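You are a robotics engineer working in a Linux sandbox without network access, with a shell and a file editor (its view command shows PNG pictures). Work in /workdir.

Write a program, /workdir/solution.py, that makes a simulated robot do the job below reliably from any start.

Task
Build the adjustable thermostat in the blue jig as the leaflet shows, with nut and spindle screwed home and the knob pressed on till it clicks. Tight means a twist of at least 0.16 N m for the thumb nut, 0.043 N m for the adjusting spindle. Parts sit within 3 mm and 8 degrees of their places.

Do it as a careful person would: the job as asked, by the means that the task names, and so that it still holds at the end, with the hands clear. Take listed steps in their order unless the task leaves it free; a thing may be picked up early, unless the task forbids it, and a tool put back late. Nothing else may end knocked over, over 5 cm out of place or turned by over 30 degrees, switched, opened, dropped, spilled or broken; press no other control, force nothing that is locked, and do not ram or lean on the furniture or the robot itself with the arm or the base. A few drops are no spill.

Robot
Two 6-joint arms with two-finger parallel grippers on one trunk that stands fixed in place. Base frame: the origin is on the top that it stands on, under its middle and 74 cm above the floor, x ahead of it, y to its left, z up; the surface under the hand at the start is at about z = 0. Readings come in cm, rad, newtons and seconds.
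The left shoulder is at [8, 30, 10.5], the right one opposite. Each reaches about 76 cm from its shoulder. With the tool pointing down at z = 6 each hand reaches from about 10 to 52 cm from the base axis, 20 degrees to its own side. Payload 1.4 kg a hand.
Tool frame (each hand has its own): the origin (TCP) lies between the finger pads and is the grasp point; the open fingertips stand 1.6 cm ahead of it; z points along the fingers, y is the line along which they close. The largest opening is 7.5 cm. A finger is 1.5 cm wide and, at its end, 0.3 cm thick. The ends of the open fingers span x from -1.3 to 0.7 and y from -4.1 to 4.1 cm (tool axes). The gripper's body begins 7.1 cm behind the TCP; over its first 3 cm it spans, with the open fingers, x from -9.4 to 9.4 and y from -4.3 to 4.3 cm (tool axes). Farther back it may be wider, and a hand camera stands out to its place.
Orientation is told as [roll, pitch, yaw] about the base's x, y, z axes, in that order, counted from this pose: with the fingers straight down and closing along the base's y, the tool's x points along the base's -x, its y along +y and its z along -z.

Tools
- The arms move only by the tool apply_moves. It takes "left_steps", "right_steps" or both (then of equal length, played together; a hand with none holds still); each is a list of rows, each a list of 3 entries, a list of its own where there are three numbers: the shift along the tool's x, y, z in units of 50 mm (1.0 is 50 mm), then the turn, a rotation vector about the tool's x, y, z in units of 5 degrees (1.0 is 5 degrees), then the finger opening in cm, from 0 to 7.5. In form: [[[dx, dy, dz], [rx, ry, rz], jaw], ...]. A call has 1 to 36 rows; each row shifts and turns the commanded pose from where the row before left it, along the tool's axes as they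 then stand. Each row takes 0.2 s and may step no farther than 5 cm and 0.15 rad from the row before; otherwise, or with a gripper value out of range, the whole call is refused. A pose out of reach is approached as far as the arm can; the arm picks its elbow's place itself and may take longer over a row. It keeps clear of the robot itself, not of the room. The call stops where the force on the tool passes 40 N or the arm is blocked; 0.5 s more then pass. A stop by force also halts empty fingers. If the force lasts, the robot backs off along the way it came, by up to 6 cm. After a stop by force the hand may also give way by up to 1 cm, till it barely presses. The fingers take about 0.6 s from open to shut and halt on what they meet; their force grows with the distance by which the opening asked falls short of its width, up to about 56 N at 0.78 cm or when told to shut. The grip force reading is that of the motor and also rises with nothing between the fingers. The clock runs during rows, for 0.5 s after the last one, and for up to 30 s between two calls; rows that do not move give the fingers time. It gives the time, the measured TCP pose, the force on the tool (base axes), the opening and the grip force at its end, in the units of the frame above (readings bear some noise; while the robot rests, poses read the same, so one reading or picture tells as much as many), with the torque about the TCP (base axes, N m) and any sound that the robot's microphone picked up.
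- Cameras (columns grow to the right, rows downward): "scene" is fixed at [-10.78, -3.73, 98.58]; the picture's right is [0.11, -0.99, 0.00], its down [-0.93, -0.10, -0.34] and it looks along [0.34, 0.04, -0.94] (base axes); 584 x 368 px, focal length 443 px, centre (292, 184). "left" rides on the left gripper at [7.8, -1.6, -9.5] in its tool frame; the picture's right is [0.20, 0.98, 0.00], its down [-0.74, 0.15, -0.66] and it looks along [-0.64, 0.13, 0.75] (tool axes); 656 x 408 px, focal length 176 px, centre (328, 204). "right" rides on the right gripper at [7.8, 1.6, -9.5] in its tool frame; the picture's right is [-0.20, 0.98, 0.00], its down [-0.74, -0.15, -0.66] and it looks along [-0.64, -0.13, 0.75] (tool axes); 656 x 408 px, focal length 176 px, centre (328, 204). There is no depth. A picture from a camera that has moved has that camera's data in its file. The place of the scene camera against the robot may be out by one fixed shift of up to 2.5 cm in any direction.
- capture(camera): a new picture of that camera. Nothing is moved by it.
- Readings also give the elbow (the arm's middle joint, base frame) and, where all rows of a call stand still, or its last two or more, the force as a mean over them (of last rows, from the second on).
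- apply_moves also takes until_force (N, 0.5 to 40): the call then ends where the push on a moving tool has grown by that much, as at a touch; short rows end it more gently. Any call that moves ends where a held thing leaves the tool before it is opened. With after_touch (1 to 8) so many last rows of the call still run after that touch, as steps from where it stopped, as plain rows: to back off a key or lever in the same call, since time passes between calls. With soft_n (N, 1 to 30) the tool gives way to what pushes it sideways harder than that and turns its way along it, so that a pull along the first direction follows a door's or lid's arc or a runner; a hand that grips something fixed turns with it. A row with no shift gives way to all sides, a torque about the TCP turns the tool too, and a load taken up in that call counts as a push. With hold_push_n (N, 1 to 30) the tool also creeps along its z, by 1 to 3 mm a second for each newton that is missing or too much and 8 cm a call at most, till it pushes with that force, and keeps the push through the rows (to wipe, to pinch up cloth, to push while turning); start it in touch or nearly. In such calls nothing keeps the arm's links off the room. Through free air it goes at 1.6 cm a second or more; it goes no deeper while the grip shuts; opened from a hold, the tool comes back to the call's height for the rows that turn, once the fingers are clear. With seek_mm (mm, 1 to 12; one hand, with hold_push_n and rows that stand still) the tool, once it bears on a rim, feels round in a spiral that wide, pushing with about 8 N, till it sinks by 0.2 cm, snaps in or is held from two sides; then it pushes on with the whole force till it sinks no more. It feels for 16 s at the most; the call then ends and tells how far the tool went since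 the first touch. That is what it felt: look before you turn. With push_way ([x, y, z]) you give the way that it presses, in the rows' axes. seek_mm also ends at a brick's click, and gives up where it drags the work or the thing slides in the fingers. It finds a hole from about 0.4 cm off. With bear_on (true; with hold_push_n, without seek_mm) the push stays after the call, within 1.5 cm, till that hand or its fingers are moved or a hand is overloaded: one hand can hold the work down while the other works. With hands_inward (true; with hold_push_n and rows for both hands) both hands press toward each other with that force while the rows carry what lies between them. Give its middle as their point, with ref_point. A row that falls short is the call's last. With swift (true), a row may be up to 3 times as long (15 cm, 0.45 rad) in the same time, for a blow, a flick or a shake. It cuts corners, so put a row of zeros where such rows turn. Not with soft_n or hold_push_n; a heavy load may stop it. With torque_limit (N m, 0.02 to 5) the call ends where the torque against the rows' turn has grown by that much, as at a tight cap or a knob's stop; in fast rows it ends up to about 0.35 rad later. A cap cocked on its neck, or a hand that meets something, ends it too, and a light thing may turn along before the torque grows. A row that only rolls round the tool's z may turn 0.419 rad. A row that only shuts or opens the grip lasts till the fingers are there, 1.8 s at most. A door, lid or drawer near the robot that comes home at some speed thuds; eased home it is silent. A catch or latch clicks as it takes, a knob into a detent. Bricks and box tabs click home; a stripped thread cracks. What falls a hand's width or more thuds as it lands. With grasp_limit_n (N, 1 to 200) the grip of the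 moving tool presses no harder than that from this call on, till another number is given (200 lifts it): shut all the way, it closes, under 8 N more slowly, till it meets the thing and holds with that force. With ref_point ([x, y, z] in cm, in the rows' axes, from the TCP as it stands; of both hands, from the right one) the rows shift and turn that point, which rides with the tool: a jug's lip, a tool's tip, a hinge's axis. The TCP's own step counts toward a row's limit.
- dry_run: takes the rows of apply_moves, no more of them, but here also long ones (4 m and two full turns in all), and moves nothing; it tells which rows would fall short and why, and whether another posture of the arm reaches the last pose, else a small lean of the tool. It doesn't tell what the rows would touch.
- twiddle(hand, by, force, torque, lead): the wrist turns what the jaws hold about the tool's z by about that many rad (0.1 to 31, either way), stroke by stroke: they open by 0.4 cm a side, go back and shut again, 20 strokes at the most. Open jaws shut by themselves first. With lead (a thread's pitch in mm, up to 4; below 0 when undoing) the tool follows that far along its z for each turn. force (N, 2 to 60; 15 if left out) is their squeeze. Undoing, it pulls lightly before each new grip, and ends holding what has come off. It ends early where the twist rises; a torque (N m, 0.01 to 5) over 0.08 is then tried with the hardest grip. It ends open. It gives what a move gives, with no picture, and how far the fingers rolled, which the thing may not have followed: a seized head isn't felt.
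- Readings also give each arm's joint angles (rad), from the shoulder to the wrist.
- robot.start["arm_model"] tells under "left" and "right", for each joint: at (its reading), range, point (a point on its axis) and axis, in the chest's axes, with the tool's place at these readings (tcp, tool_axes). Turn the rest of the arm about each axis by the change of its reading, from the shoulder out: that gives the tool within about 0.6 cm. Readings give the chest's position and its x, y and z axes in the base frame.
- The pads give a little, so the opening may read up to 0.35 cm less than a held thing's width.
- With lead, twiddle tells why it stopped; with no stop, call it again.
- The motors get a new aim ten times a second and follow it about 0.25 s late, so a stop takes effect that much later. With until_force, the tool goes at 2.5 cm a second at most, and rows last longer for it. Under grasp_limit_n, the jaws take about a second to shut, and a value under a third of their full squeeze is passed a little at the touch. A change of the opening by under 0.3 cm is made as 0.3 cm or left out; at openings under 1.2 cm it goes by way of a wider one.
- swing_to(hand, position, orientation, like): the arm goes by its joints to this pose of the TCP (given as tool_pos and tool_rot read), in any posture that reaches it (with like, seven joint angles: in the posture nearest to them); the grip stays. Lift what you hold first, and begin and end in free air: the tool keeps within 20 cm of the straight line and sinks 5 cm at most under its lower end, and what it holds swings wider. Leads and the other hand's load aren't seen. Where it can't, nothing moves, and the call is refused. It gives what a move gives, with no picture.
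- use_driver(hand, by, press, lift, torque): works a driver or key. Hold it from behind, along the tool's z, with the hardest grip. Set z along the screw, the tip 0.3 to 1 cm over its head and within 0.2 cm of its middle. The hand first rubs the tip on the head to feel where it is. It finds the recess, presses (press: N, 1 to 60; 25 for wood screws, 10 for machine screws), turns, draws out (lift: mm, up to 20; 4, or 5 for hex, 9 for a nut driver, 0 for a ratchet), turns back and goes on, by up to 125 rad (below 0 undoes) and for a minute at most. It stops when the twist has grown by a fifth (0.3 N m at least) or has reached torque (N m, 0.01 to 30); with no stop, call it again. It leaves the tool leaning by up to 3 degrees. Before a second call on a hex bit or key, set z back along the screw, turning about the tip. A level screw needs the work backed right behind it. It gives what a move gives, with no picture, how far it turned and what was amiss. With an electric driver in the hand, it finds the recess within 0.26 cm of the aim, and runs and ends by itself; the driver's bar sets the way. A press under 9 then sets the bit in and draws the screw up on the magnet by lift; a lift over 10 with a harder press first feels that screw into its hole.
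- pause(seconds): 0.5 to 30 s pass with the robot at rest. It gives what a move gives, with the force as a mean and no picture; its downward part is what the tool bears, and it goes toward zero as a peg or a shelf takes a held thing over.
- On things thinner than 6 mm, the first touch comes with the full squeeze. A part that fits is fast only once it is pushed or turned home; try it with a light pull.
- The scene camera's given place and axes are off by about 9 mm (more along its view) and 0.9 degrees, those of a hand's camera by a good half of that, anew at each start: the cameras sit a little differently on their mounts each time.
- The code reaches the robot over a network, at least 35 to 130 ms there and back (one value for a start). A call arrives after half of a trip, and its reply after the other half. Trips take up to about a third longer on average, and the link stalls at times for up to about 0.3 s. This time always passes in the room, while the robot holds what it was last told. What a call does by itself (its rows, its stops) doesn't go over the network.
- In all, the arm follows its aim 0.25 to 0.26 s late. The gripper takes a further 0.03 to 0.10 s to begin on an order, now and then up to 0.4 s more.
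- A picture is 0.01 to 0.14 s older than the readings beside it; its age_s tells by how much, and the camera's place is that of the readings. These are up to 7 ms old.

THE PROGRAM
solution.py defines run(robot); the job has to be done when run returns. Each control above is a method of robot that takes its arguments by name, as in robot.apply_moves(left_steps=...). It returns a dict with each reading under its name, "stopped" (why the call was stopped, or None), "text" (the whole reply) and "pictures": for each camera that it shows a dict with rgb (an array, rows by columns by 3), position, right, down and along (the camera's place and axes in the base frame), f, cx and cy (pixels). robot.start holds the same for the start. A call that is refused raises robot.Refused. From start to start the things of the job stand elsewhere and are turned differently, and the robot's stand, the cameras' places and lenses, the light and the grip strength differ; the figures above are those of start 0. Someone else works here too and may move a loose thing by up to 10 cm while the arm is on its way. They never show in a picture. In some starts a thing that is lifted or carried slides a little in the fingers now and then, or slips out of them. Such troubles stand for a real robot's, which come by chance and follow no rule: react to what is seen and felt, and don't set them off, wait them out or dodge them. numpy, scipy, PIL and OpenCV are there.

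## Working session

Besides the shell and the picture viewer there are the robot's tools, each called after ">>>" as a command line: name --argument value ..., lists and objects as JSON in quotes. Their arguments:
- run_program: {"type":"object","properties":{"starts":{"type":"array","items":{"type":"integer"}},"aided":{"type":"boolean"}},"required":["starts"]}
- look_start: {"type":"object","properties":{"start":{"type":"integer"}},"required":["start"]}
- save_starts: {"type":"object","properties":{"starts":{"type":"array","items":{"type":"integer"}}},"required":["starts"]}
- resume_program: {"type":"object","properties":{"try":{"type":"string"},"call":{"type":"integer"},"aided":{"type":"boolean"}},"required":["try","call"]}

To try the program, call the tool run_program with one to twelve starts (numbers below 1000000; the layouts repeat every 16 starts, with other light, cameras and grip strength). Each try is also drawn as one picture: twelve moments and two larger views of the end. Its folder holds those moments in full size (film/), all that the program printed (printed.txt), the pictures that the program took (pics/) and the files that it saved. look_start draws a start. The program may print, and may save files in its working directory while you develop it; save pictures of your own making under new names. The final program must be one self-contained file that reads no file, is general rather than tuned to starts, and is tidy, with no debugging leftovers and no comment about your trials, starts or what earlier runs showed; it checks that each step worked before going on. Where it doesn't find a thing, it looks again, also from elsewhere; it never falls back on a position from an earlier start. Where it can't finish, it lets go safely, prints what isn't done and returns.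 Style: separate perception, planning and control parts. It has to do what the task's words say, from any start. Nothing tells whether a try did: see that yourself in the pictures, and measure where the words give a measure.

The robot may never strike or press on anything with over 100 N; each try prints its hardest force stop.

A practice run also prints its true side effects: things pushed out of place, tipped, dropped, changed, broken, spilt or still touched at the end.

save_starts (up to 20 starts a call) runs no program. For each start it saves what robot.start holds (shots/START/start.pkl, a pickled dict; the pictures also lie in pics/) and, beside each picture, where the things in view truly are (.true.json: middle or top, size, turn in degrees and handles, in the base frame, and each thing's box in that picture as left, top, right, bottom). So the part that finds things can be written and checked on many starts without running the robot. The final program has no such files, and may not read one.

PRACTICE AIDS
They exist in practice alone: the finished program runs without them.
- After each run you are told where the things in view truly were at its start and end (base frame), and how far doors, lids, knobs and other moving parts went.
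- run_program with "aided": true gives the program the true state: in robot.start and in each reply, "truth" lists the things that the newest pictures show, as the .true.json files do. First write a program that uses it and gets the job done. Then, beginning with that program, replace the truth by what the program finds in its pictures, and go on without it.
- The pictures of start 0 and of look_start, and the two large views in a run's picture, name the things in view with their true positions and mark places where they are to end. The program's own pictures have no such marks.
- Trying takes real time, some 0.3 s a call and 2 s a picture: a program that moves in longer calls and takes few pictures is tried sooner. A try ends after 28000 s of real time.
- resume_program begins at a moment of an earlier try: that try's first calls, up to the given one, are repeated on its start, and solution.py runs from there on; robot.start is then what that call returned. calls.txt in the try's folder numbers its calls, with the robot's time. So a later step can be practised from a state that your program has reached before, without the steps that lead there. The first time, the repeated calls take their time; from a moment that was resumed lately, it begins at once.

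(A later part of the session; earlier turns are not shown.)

View /workdir/v/a.png

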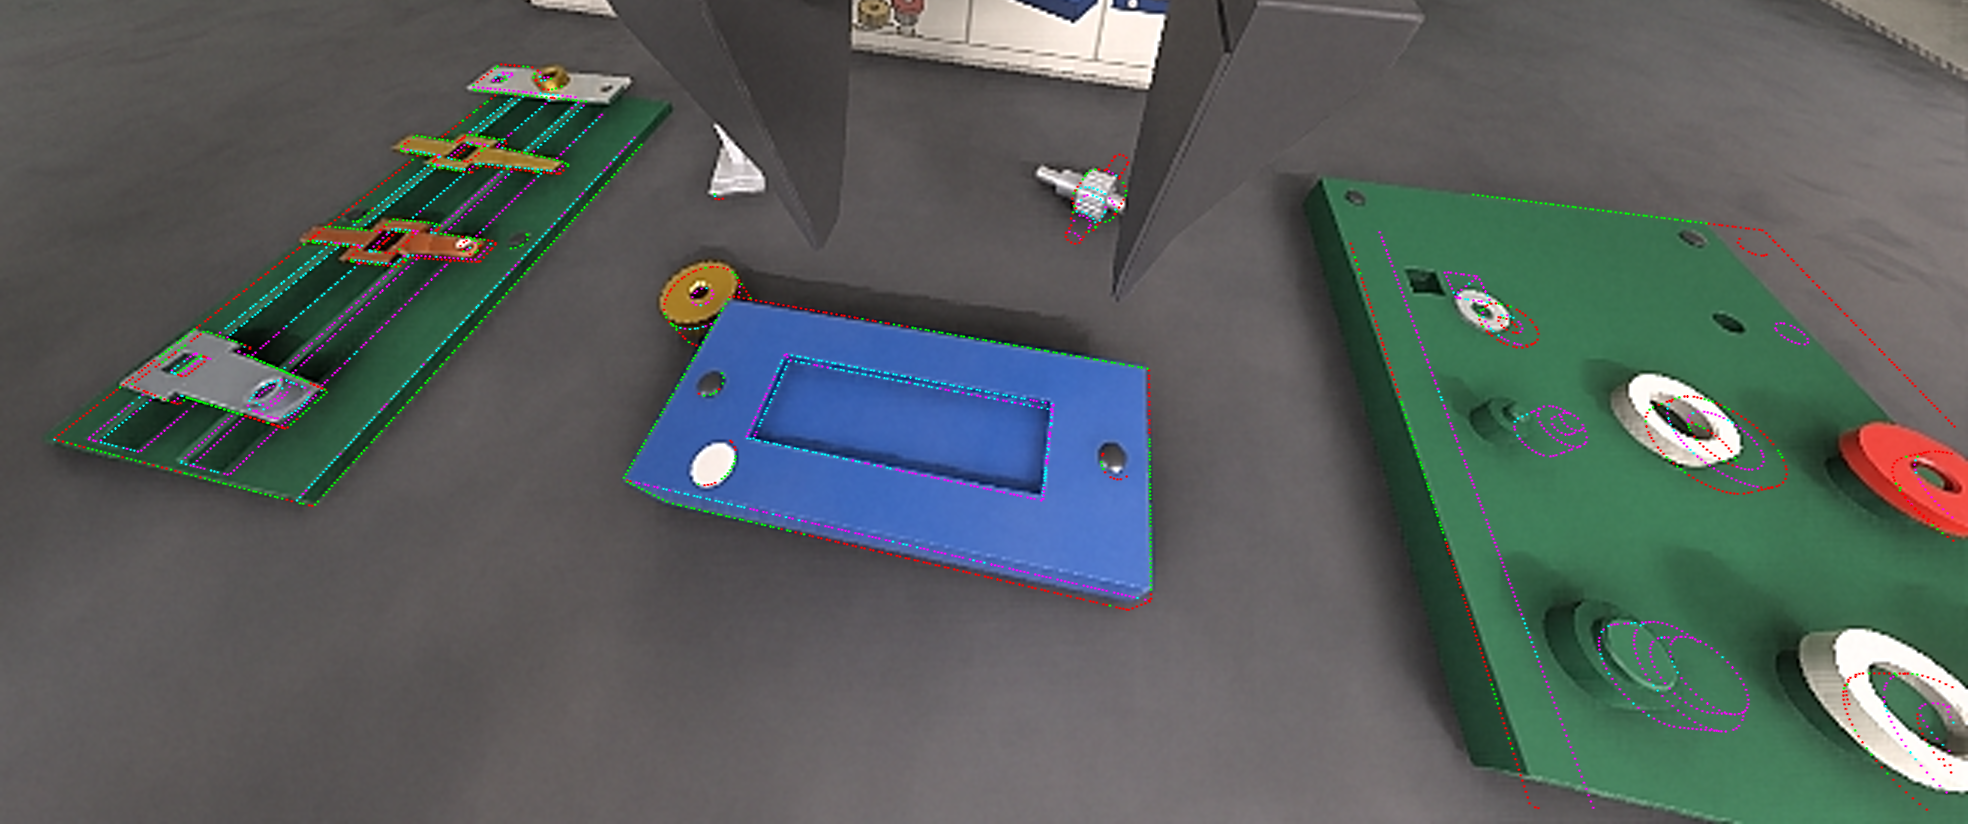

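```bash
cd /workdir; ls -la . src runs v | head -120
```

```text
.:
total 112
drwxr-xr-x  9 agent agent  4096 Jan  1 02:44 .
drwxr-xr-x 22 root  root   4096 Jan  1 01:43 ..
drwxr-xr-x  2 agent agent  4096 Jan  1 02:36 __pycache__
-rw-r--r--  1 agent agent  2575 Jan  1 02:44 ba.py
-rw-r--r--  1 agent agent  4244 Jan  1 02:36 dev.py
-rw-r--r--  1 agent agent  1526 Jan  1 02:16 leafq.pkl
-rw-r--r--  1 agent agent 10771 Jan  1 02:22 partq.pkl
-rw-r--r--  1 agent agent  6905 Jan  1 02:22 partq_left.pkl
drwxr-xr-x  2 agent agent  4096 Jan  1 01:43 pics
-rw-r--r--  1 agent agent  1873 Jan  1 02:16 plan_leaf.py
-rw-r--r--  1 agent agent  3772 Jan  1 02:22 plan_parts.py
-rw-r--r--  1 agent agent  3895 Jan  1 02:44 pm.py
drwxr-xr-x  9 agent agent  4096 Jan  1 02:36 runs
drwxr-xr-x 18 agent agent  4096 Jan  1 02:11 shots
-rw-r--r--  1 agent agent  1462 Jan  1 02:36 solution.py
drwxr-xr-x  2 agent agent  4096 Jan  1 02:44 src
drwxr-xr-x  3 agent agent  4096 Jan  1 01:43 start0
-rw-r--r--  1 agent agent   796 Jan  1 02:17 t1.py
-rw-r--r--  1 agent agent  1243 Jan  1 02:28 t2.py
-rw-r--r--  1 agent agent   873 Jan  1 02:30 t3.py
-rw-r--r--  1 agent agent  1099 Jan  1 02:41 t4.py
drwxr-xr-x  2 agent agent  4096 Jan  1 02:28 v
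-rwxr-xr-x  1 agent agent   871 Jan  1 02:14 vw.py

runs:
total 36
drwxr-xr-x 9 agent agent 4096 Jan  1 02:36 .
drwxr-xr-x 9 agent agent 4096 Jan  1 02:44 ..
drwxr-xr-x 3 agent agent 4096 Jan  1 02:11 002_start1
drwxr-xr-x 4 agent agent 4096 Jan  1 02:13 003_start0
drwxr-xr-x 4 agent agent 4096 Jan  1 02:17 004_start0
drwxr-xr-x 4 agent agent 4096 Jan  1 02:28 005_start0
drwxr-xr-x 4 agent agent 4096 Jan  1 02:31 006_start0
drwxr-xr-x 4 agent agent 4096 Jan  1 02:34 007_start0
drwxr-xr-x 4 agent agent 4096 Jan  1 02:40 008_start0

src:
total 40
drwxr-xr-x 2 agent agent  4096 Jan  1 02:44 .
drwxr-xr-x 9 agent agent  4096 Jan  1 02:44 ..
-rw-r--r-- 1 agent agent 12362 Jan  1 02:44 a_geometry.py
-rw-r--r-- 1 agent agent 12434 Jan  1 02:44 c_fit.py

v:
total 29008
drwxr-xr-x 2 agent agent    4096 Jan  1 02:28 .
drwxr-xr-x 9 agent agent    4096 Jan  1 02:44 ..
-rw-r--r-- 1 agent agent 1493676 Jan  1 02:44 a.png
-rw-r--r-- 1 agent agent 2153578 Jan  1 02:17 leaf0.png
-rw-r--r-- 1 agent agent 2264793 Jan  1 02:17 leaf1.png
-rw-r--r-- 1 agent agent 2124453 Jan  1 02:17 leaf2.png
-rw-r--r-- 1 agent agent 3353609 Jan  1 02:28 pa.png
-rw-r--r-- 1 agent agent 2807478 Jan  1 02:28 pb.png
-rw-r--r-- 1 agent agent 2150450 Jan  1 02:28 pc.png
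-rw-r--r-- 1 agent agent 1771218 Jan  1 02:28 pd.png
-rw-r--r-- 1 agent agent 2877040 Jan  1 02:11 scenes0.png
-rw-r--r-- 1 agent agent 2703914 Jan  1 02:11 scenes1.png
-rw-r--r-- 1 agent agent 3054577 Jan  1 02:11 scenes2.png
-rw-r--r-- 1 agent agent 2917317 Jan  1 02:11 scenes3.png
```

```bash
cd /workdir; cat src/a_geometry.py src/c_fit.py
```

```text
"""Builds the adjustable thermostat in the blue jig.

Lengths are in cm, angles in rad, forces in N.  The file has four parts:
geometry (poses and solid models), perception (finding and measuring things in
pictures), control (moving the soft arms exactly) and planning (what to do).
"""
import itertools

import cv2
import numpy as np
from scipy.spatial import cKDTree
from scipy.spatial.transform import Rotation

# =============================================================================
# Geometry: poses
# =============================================================================

UP = np.array([0.0, 0.0, 1.0])
TOOL_DOWN = np.diag([-1.0, 1.0, -1.0])


def unit(v):
    v = np.asarray(v, float)
    return v / np.maximum(np.linalg.norm(v, axis=-1, keepdims=True), 1e-12)


def turn(vector):
    """Rotation matrix of a rotation vector."""
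    return cv2.Rodrigues(np.asarray(vector, float))[0]


def turn_of(matrix):
    """Rotation vector of a rotation matrix."""
    return Rotation.from_matrix(matrix).as_rotvec()


def pose(place=(0, 0, 0), rotation=None):
    """4x4 pose from a place and a rotation matrix, rotation vector or yaw."""
    result = np.eye(4)
    result[:3, 3] = place
    if rotation is not None:
        rotation = np.asarray(rotation, float)
        if rotation.ndim == 0:
            rotation = rotation * UP
        result[:3, :3] = rotation if rotation.ndim == 2 else turn(rotation)
    return result


def inverse(t):
    return pose(-t[:3, :3].T @ t[:3, 3], t[:3, :3].T)


def carry(t, points):
    return np.asarray(points, float) @ t[:3, :3].T + t[:3, 3]


def twist_between(a, b):
    """Shift and turn, in the axes of a, that lead from pose a to pose b."""
    step = inverse(a) @ b
    return np.r_[step[:3, 3], turn_of(step[:3, :3])]


def yaw_of(t):
    return np.arctan2(t[1, 0], t[0, 0])


def tilt_of(t):
    return np.arccos(np.clip(t[2, 2], -1, 1))


def wrap(angle, period=2 * np.pi):
    return (angle + period / 2) % period - period / 2


# =============================================================================
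# Geometry: solid models
# =============================================================================

class Prism:
    """A convex piece along z, with holes that reach down from its top."""
    SIDES = 16

    def __init__(self, low, high, paint=None, holes=(), corners=None, centre=None, radii=None):
        self.low, self.high, self.paint, self.holes = low, high, paint, holes
        self.corners = None if corners is None else np.array(corners, float)
        self.centre = None if centre is None else np.array(centre, float)
        self.radii = radii

    def slope(self):
        return (self.radii[0] - self.radii[1]) / (self.high - self.low)

    def planes(self, as_hole=False):
        """Rows (normal, offset) with normal . p <= offset inside."""
        rows = [[0, 0, 1, self.high], [0, 0, -1, -self.low]]
        if self.corners is not None:
            for a, b in zip(self.corners, np.roll(self.corners, -1, 0)):
                normal = unit([b[1] - a[1], a[0] - b[0]])
                rows.append([*normal, 0, normal @ a])
            return np.array(rows)
        shrink = 1.0 if as_hole else np.cos(np.pi / self.SIDES)
        for angle in np.arange(self.SIDES) * 2 * np.pi / self.SIDES:
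            normal = np.array([np.cos(angle), np.sin(angle)])
            slope = self.slope() * shrink
            rows.append([*normal, slope, normal @ self.centre + self.radii[0] * shrink + slope * self.low])
        return np.array(rows)

    def edges(self, step, as_hole=False):
        """Rows (point, tangent, normal of one face, normal of the other)."""
        rows = []
        side = -1.0 if as_hole else 1.0

        def spread(length):
            count = max(2, int(length / step + 0.637))
            return (np.arange(count) + 0.5) / count

        def add(points, tangent, first, second):
            rows.append(np.hstack(np.broadcast_arrays(points, tangent, first, second)))

        for level, (z, cap) in enumerate(((self.low, -UP), (self.high, UP))):
            if self.corners is None:
                angle = 2 * np.pi * spread(2 * np.pi * self.radii[level])
                out = np.c_[np.cos(angle), np.sin(angle), 0 * angle]
                add(np.r_[self.centre, z] + self.radii[level] * out, np.cross(UP, out), cap,
                    side * unit(out + self.slope() * UP))
                continue
            for a, b in zip(self.corners, np.roll(self.corners, -1, 0)):
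                along = np.r_[b - a, 0]
                add(np.r_[a, z] + spread(np.linalg.norm(along))[:, None] * along, unit(along), cap,
                    side * np.cross(unit(along), UP))
        if self.corners is not None:
            normals = side * self.planes()[2:, :3]
            height = self.high - self.low
            for i, corner in enumerate(self.corners):
                add(np.r_[corner, self.low] + spread(height)[:, None] * height * UP, UP, normals[i], normals[i - 1])
        return np.vstack(rows)

    def outline(self, eye, step):
        """Points, tangents and normals on the two lines where a round side turns away from the eye."""
        count = max(1, int((self.high - self.low) / step + 0.637))
        share = (np.arange(count) + 0.5) / count
        z = self.low + share * (self.high - self.low)
        radius = self.radii[0] + share * (self.radii[1] - self.radii[0])
        towards = eye[:2] - self.centre
        cosine = (radius[0] - self.slope() * (eye[2] - z[0])) / max(np.linalg.norm(towards), 1e-6)
        if abs(cosine) >= 1:
            return np.zeros((0, 9))
        rows = []
        for angle in np.arctan2(towards[1], towards[0]) + np.array([1, -1]) * np.arccos(cosine):
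            out = np.array([np.cos(angle), np.sin(angle), 0])
            points = np.r_[self.centre, 0] + radius[:, None] * out + z[:, None] * UP
            rows.append(np.hstack(np.broadcast_arrays(points, unit(UP - self.slope() * out),
                                                      unit(out + self.slope() * UP))))
        return np.vstack(rows)


class Hull:
    """A convex piece given by its corners and its faces (lists of corner numbers)."""
    holes, radii = (), None

    def __init__(self, corners, faces, paint=None):
        self.corners, self.faces, self.paint = np.array(corners, float), faces, paint

    def planes(self):
        rows = []
        for face in self.faces:
            points = self.corners[list(face)]
            normal = np.linalg.svd(points - points.mean(0))[2][2]
            normal *= np.sign(normal @ (points.mean(0) - self.corners.mean(0)))
            rows.append([*normal, (points @ normal).min()])
        return np.array(rows)

    def edges(self, step):
        rows, normals = [], self.planes()[:, :3]
        for i, j in itertools.combinations(range(len(self.faces)), 2):
            shared = sorted(set(self.faces[i]) & set(self.faces[j]))
            if len(shared) == 2:
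                a, b = self.corners[shared]
                count = max(2, int(np.linalg.norm(b - a) / step + 0.637))
                points = a + ((np.arange(count) + 0.5) / count)[:, None] * (b - a)
                rows.append(np.hstack(np.broadcast_arrays(points, unit(b - a), normals[i], normals[j])))
        return np.vstack(rows)


def block(x0, x1, y0, y1, low, high, paint=None, holes=()):
    return Prism(low, high, paint, holes, corners=[(x0, y0), (x1, y0), (x1, y1), (x0, y1)])


def square(x, y, half, low, high, paint=None, holes=()):
    return block(x - half, x + half, y - half, y + half, low, high, paint, holes)


def disc(x, y, radius, low, high, paint=None, holes=(), top=None):
    return Prism(low, high, paint, holes, centre=(x, y), radii=(radius, radius if top is None else top))


def taper(x0, x1, half0, half1, low, high, paint=None):
    return Prism(low, high, paint, corners=[(x0, -half0), (x1, -half1), (x1, half1), (x0, half0)])


def ray_span(planes, eye, rays):
    """Where rays from the eye enter and leave a convex piece, in ray lengths."""
    speed = rays @ planes[:, :3].T
    speed[np.abs(speed) < 1e-9] = 1e-9
    at = (planes[:, 3] - planes[:, :3] @ eye) / speed
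    return np.where(speed < 0, at, -np.inf).max(1), np.where(speed > 0, at, np.inf).min(1)


class Shape:
    """A rigid thing made of convex pieces: gives its edges and what rays hit."""

    def __init__(self, pieces, step=0.08):
        self.pieces, self.step = pieces, step
        self.planes = [piece.planes() for piece in pieces]
        self.hole_planes = [[hole.planes(True) for hole in piece.holes] for piece in pieces]
        for holes in itertools.chain(*self.hole_planes):
            holes[:2, 3] += 1e-3
        rows, owners, self.balls = [], [], []
        for number, piece in enumerate(pieces):
            own = piece.edges(step)
            middle = (own[:, :3].min(0) + own[:, :3].max(0)) / 2
            self.balls.append((middle, np.linalg.norm(own[:, :3] - middle, axis=1).max() + step))
            rows.append(np.vstack([own] + [hole.edges(step, True) for hole in piece.holes]))
            owners.append(np.full(len(rows[-1]), number))
        self.all_edges, self.all_owners = np.vstack(rows), np.concatenate(owners)
        self.real = self._real_edges(self.all_edges)
        self.edges, self.owners = self.all_edges[self.real], self.all_owners[self.real]
        self.box = np.array([self.edges[:, :3].min(0), self.edges[:, :3].max(0)])
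        self.middle = self.box.mean(0)
        self.radius = np.linalg.norm(self.edges[:, :3] - self.middle, axis=1).max()

    def contains(self, points, margin=0.0):
        def within(planes, slack):
            return (points @ planes[:, :3].T <= planes[:, 3] + slack).all(1)
        result = np.zeros(len(points), bool)
        for planes, holes in zip(self.planes, self.hole_planes):
            inside = within(planes, margin)
            for hole in holes:
                inside &= ~within(hole, -margin)
            result |= inside
        return result

    def _real_edges(self, rows):
        """Drops the edges along which two pieces join flush."""
        point, first, second = rows[:, :3], rows[:, 6:9], rows[:, 9:12]
        beside_first = self.contains(point + 0.04 * first - 0.04 * second)
        beside_second = self.contains(point - 0.04 * first + 0.04 * second)
        beyond = self.contains(point + 0.04 * first + 0.04 * second)
        return ~(beside_first ^ beside_second) | (beyond & ~(beside_first & beside_second))

    def cast(self, eye, rays):
        """Distance along each unit ray to the first hit (inf: none), and the piece hit."""
        nearest, which = np.full(len(rays), np.inf), np.full(len(rays), -1)
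        for number, (middle, radius) in enumerate(self.balls):
            towards = middle - eye
            near = np.flatnonzero((rays @ towards) ** 2 > towards @ towards - radius ** 2)
            if not len(near):
                continue
            enter, leave = ray_span(self.planes[number], eye, rays[near])
            for hole in self.hole_planes[number]:
                hole_in, hole_out = ray_span(hole, eye, rays[near])
                enter = np.where((hole_in <= enter) & (enter < hole_out), hole_out, enter)
            hit = (enter < leave) & (enter > 0) & (enter < nearest[near])
            nearest[near[hit]], which[near[hit]] = enter[hit], number
        return nearest, which

    def contour(self, eye):
        """Edge samples that face the eye: rows (point, tangent, outward normal), owners, and
        whether each lies on the outline (True) or on a crease between two visible faces."""
        towards = eye - self.edges[:, :3]
        first = (towards * self.edges[:, 6:9]).sum(1) > 0
        second = (towards * self.edges[:, 9:12]).sum(1) > 0
        shown = first | second
        hidden_face = np.where(first[:, None], self.edges[:, 9:12], self.edges[:, 6:9])
        rows = [np.c_[self.edges[:, :6], hidden_face][shown]]
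        owners, outline = [self.owners[shown]], [(first ^ second)[shown]]
        for number, piece in enumerate(self.pieces):
            if piece.radii is not None:
                rows.append(piece.outline(eye, self.step))
                owners.append(np.full(len(rows[-1]), number))
                outline.append(np.ones(len(rows[-1]), bool))
        return np.vstack(rows), np.concatenate(owners), np.concatenate(outline)
from a_geometry import *
# =============================================================================
# Perception: fitting solid models to pictures
# =============================================================================

class Frame:
    """A pose relative to a parent frame, with what is known about it.

    `belief` is the information matrix of the pose in its own axes, around
    `expected`; a frame without one is not moved by fits."""

    def __init__(self, local, parent=None, shape=None, name=""):
        self.local, self.parent, self.shape, self.name = np.array(local, float), parent, shape, name
        self.expected, self.belief = self.local.copy(), None

    @property
    def world(self):
        return self.local if self.parent is None else self.parent.world @ self.local

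    @property
    def place(self):
        return self.world[:3, 3]

    def chain(self):
        return [self] + (self.parent.chain() if self.parent else [])

    def loosen(self, shift, angle, axes=None):
        """Lets fits move the frame by about so much, along and about its own (or the given) axes."""
        self.expected = self.local.copy()
        self.belief = np.diag(1 / np.r_[np.broadcast_to(shift, 3), np.broadcast_to(angle, 3)] ** 2)
        if axes is not None:
            into = np.kron(np.eye(2), axes.T @ self.world[:3, :3])
            self.belief = into.T @ self.belief @ into
        return self

    def fix(self):
        self.belief = None
        return self

    def attach(self, parent):
        world = self.world
        self.parent = parent
        self.local = world if parent is None else inverse(parent.world) @ world
        self.expected = self.local.copy()
        return self


class View:
    """A picture and the frame of its camera (x right, y down, z along the view)."""

    def __init__(self, picture, camera):
        self.camera, self.focal = camera, picture["f"]
        self.centre = np.array([picture["cx"], picture["cy"]]) - 0.5
        self.rgb = picture["rgb"].astype(np.float32)
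        self.size = np.array(self.rgb.shape[1::-1])

    def project(self, points):
        local = carry(inverse(self.camera.world), points)
        return self.centre + self.focal * local[..., :2] / np.maximum(local[..., 2:], 1e-3), local[..., 2]

    def rays(self, pixels):
        flat = (np.asarray(pixels, float) - self.centre) / self.focal
        return unit(np.concatenate([flat, np.ones_like(flat[..., :1])], -1)) @ self.camera.world[:3, :3].T

    def onto_level(self, pixels, z):
        rays, eye = self.rays(pixels), self.camera.place
        return eye + rays * ((z - eye[2]) / np.minimum(rays[..., 2], -1e-3))[..., None]

    def holds(self, pixels, border=3):
        return ((pixels > border) & (pixels < self.size - 1 - border)).all(-1)

    def colours(self, pixels, image=None):
        """Interpolated colours at an array of pixels with two or three axes."""
        grid = pixels.astype(np.float32)
        image = self.rgb if image is None else image
        if grid.ndim == 2:
            return self.colours(grid[:, None], image)[:, 0]
        if not grid.size:
            return np.zeros(grid.shape[:2] + image.shape[2:], np.float32)
        return np.concatenate([cv2.remap(image, grid[i:i + 30000], None, cv2.INTER_LINEAR,
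                                         borderMode=cv2.BORDER_REPLICATE) for i in range(0, len(grid), 30000)])


def first_hits(bodies, eye, rays):
    """Distance to the first body along each unit ray, the body's number and the piece's."""
    nearest, body_hit, piece_hit = np.full(len(rays), np.inf), np.full(len(rays), -1), np.full(len(rays), -1)
    for number, body in enumerate(bodies):
        back = inverse(body.world)
        local_eye, local_rays = carry(back, eye), rays @ back[:3, :3].T
        towards = body.shape.middle - local_eye
        near = np.flatnonzero((local_rays @ towards) ** 2 > towards @ towards - (body.shape.radius + 0.1) ** 2)
        if len(near):
            distance, piece = body.shape.cast(local_eye, local_rays[near])
            closer = distance < nearest[near]
            hit = near[closer]
            nearest[hit], body_hit[hit], piece_hit[hit] = distance[closer], number, piece[closer]
    return nearest, body_hit, piece_hit


class Contour:
    """The visible edge samples of some bodies in one view."""

    def __init__(self, view, bodies, others=(), spacing=1.5):
        self.view, self.bodies = view, bodies
        eye = view.camera.place
        rows, body_of, piece_of, outline, number_of = [], [], [], [], []
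        for number, body in enumerate(bodies):
            own, owners, on_outline = body.shape.contour(carry(inverse(body.world), eye))
            rows.append(own), piece_of.append(owners), outline.append(on_outline)
            body_of.append(np.full(len(own), number)), number_of.append(np.arange(len(own)))
        self.rows, self.body, self.piece = np.vstack(rows), np.concatenate(body_of), np.concatenate(piece_of)
        self.outline, self.number = np.concatenate(outline), np.concatenate(number_of)
        self.update()
        steps = np.array([body.shape.step for body in bodies])[self.body]
        share = np.minimum(self.stretch * steps / spacing, 1)
        self._keep(view.holds(self.pixels) & (self.depth > 1.5)
                   & (np.diff(np.floor(np.cumsum(share)), prepend=0) > 0))
        self.in_frame = np.bincount(self.body, minlength=len(bodies))
        self.update()
        everything = list(bodies) + list(others)
        distance = np.linalg.norm(self.points - eye, axis=1)
        beside = view.rays(self.pixels + 0.3 * self.normals * self.outline[:, None])
        self._keep(first_hits(everything, eye, beside)[0] > distance - 0.1)
        self.update()
        self._rate(everything)

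    def _keep(self, chosen):
        for name in ("rows", "body", "piece", "outline", "number"):
            setattr(self, name, getattr(self, name)[chosen])

    def update(self):
        """Projects the samples with the present poses."""
        poses = np.array([body.world for body in self.bodies])[self.body]
        turned = np.einsum("nij,nkj->nki", poses[:, :3, :3], self.rows.reshape(-1, 3, 3))
        self.points = turned[:, 0] + poses[:, :3, 3]
        self.pixels, self.depth = self.view.project(self.points)
        along = (self.view.project(self.points + 0.01 * turned[:, 1])[0] - self.pixels) * 100
        self.stretch = np.linalg.norm(along, axis=1)
        self.normals = unit(along[:, ::-1] * [1, -1])
        outward = self.view.project(self.points + 0.01 * turned[:, 2])[0] - self.pixels
        self.normals *= np.where((outward * self.normals).sum(1) < 0, -1, 1)[:, None]

    def _rate(self, everything):
        """Notes for each sample how near the next edge lies and whether it parts two paints."""
        view, eye = self.view, self.view.camera.place
        self.crowd = np.full(len(self.pixels), 9.0)
        if len(self.pixels):
            pairs = cKDTree(self.pixels).query_pairs(3.5, output_type="ndarray")
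            for i, j in (pairs.T, pairs.T[::-1]):
                offset = self.pixels[j] - self.pixels[i]
                across = np.abs((offset * self.normals[i]).sum(1))
                near = (across > 0.5) & (np.linalg.norm(offset, axis=1) ** 2 - across ** 2 < 1.2)
                np.minimum.at(self.crowd, i[near], across[near])
        paints = []
        for side in (-1.0, 1.0):
            _, body, piece = first_hits(everything, eye, view.rays(self.pixels + side * 0.7 * self.normals))
            paints.append(np.array([everything[b].shape.pieces[p].paint if b >= 0 else "table"
                                    for b, p in zip(body, piece)], dtype="U8"))
        self.inner, self.outer = paints
        self.clear = self.inner != self.outer

    def pixel_rates(self, frames):
        """Pixels that each sample moves along its normal for each unit of each frame's twist."""
        view, camera = self.view, self.view.camera.world
        flat = (self.pixels - view.centre) / view.focal
        pull = np.c_[self.normals, -(self.normals * flat).sum(1)] * (view.focal / self.depth)[:, None]
        pull = pull @ camera[:3, :3].T
        rates = np.zeros((len(pull), 6 * len(frames)))
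        for k, frame in enumerate(frames):
            sign = np.array([frame in body.chain() for body in self.bodies], float) - (frame in view.camera.chain())
            if sign.any():
                t = frame.world
                both = np.c_[pull @ t[:3, :3], np.cross(self.points - t[:3, 3], pull) @ t[:3, :3]]
                rates[:, 6 * k:6 * k + 6] = sign[self.body][:, None] * both
        return rates

    def measure(self, reach):
        """Offset along the normal to the likeliest edge in the picture, and that edge's contrast."""
        steps = np.arange(-np.ceil(reach * 2) - 3, np.ceil(reach * 2) + 4) / 2
        line = self.pixels[:, None] + steps[None, :, None] * self.normals[:, None]
        sideways = self.normals[:, None, ::-1] * [1, -1]
        profile = sum(self.view.colours(line + k * sideways) for k in (-0.7, 0, 0.7)) / 3
        change = profile[:, 4:] + profile[:, 3:-1] - profile[:, 1:-3] - profile[:, :-4]
        slope = np.linalg.norm(change, axis=2) / 2
        steps = steps[2:-2]
        peaks = (slope[:, 1:-1] >= slope[:, :-2]) & (slope[:, 1:-1] > slope[:, 2:])
        merit = peaks * np.sqrt(slope[:, 1:-1]) * np.exp(-0.5 * (steps[1:-1] / (0.7 * reach)) ** 2)
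        best, each = merit.argmax(1) + 1, np.arange(len(slope))
        before, top, after = slope[each, best - 1], slope[each, best], slope[each, best + 1]
        between = 0.5 * (before - after) / np.minimum(before - 2 * top + after, -1e-6)
        found = merit.max(1, initial=0) > 0
        return np.where(found, steps[best] + 0.5 * np.clip(between, -1, 1), 0), np.where(found, top, 0)

    def weights(self, offsets, contrast, reach):
        spread = np.where(self.clear, 0.25, 0.6) ** 2 + (6.0 / np.maximum(contrast, 0.1)) ** 2 * 0.5
        spread += np.where(self.crowd < 2.6, np.where(self.clear, 0.35, 1.5), 0) ** 2
        scale = 0.45 * reach
        return 1 / (spread + (0.2 * (reach - 1.2)) ** 2) / (1 + (offsets / scale) ** 2) ** 2


def fit(sightings, reaches=(5, 3, 2, 1.3, 1.3), others=()):
    """Moves all loosened frames till the models' edges lie on those in the pictures.

    `sightings` are pairs (view, bodies).  Returns the contours, and leaves in each
    moved frame the covariance that the pictures and the beliefs give it."""
    frames = []
    for view, bodies in sightings:
        for frame in itertools.chain(view.camera.chain(), *[body.chain() for body in bodies]):
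            if frame.belief is not None and frame not in frames:
                frames.append(frame)
    contours, stale = [], True
    for reach in reaches:
        if stale:
            contours = [Contour(view, bodies, [b for b in others if b not in bodies]) for view, bodies in sightings]
            drift = 0.0
        found = []
        for contour in contours:
            contour.update()
            found.append((*contour.measure(reach), contour.pixel_rates(frames)))
        prior, pull = np.zeros((6 * len(frames),) * 2), np.zeros(6 * len(frames))
        for k, frame in enumerate(frames):
            own = slice(6 * k, 6 * k + 6)
            prior[own, own] = frame.belief
            pull[own] = frame.belief @ twist_between(frame.local, frame.expected)
        step = np.zeros(len(pull))
        for _ in range(4):
            normal, right = prior.copy(), pull.copy()
            for contour, (offsets, contrast, rates) in zip(contours, found):
                weights = EDGE_TRUST * contour.weights(offsets - rates @ step, contrast, reach)
                normal += rates.T @ (rates * weights[:, None])
                right += rates.T @ (weights * offsets)
            step = np.linalg.solve(normal, right)
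        for k, frame in enumerate(frames):
            frame.local = frame.local @ pose(step[6 * k:6 * k + 3], step[6 * k + 3:6 * k + 6])
        drift += max(np.abs(rates @ step).max(initial=0) for _, _, rates in found)
        stale = drift > 1.5
    covariance = np.linalg.inv(normal)
    for k, frame in enumerate(frames):
        frame.covariance = covariance[6 * k:6 * k + 6, 6 * k:6 * k + 6]
    for contour in contours:
        contour.update()
        contour.offsets, contour.contrast = contour.measure(1.5)
    return contours


EDGE_TRUST = 0.15
```

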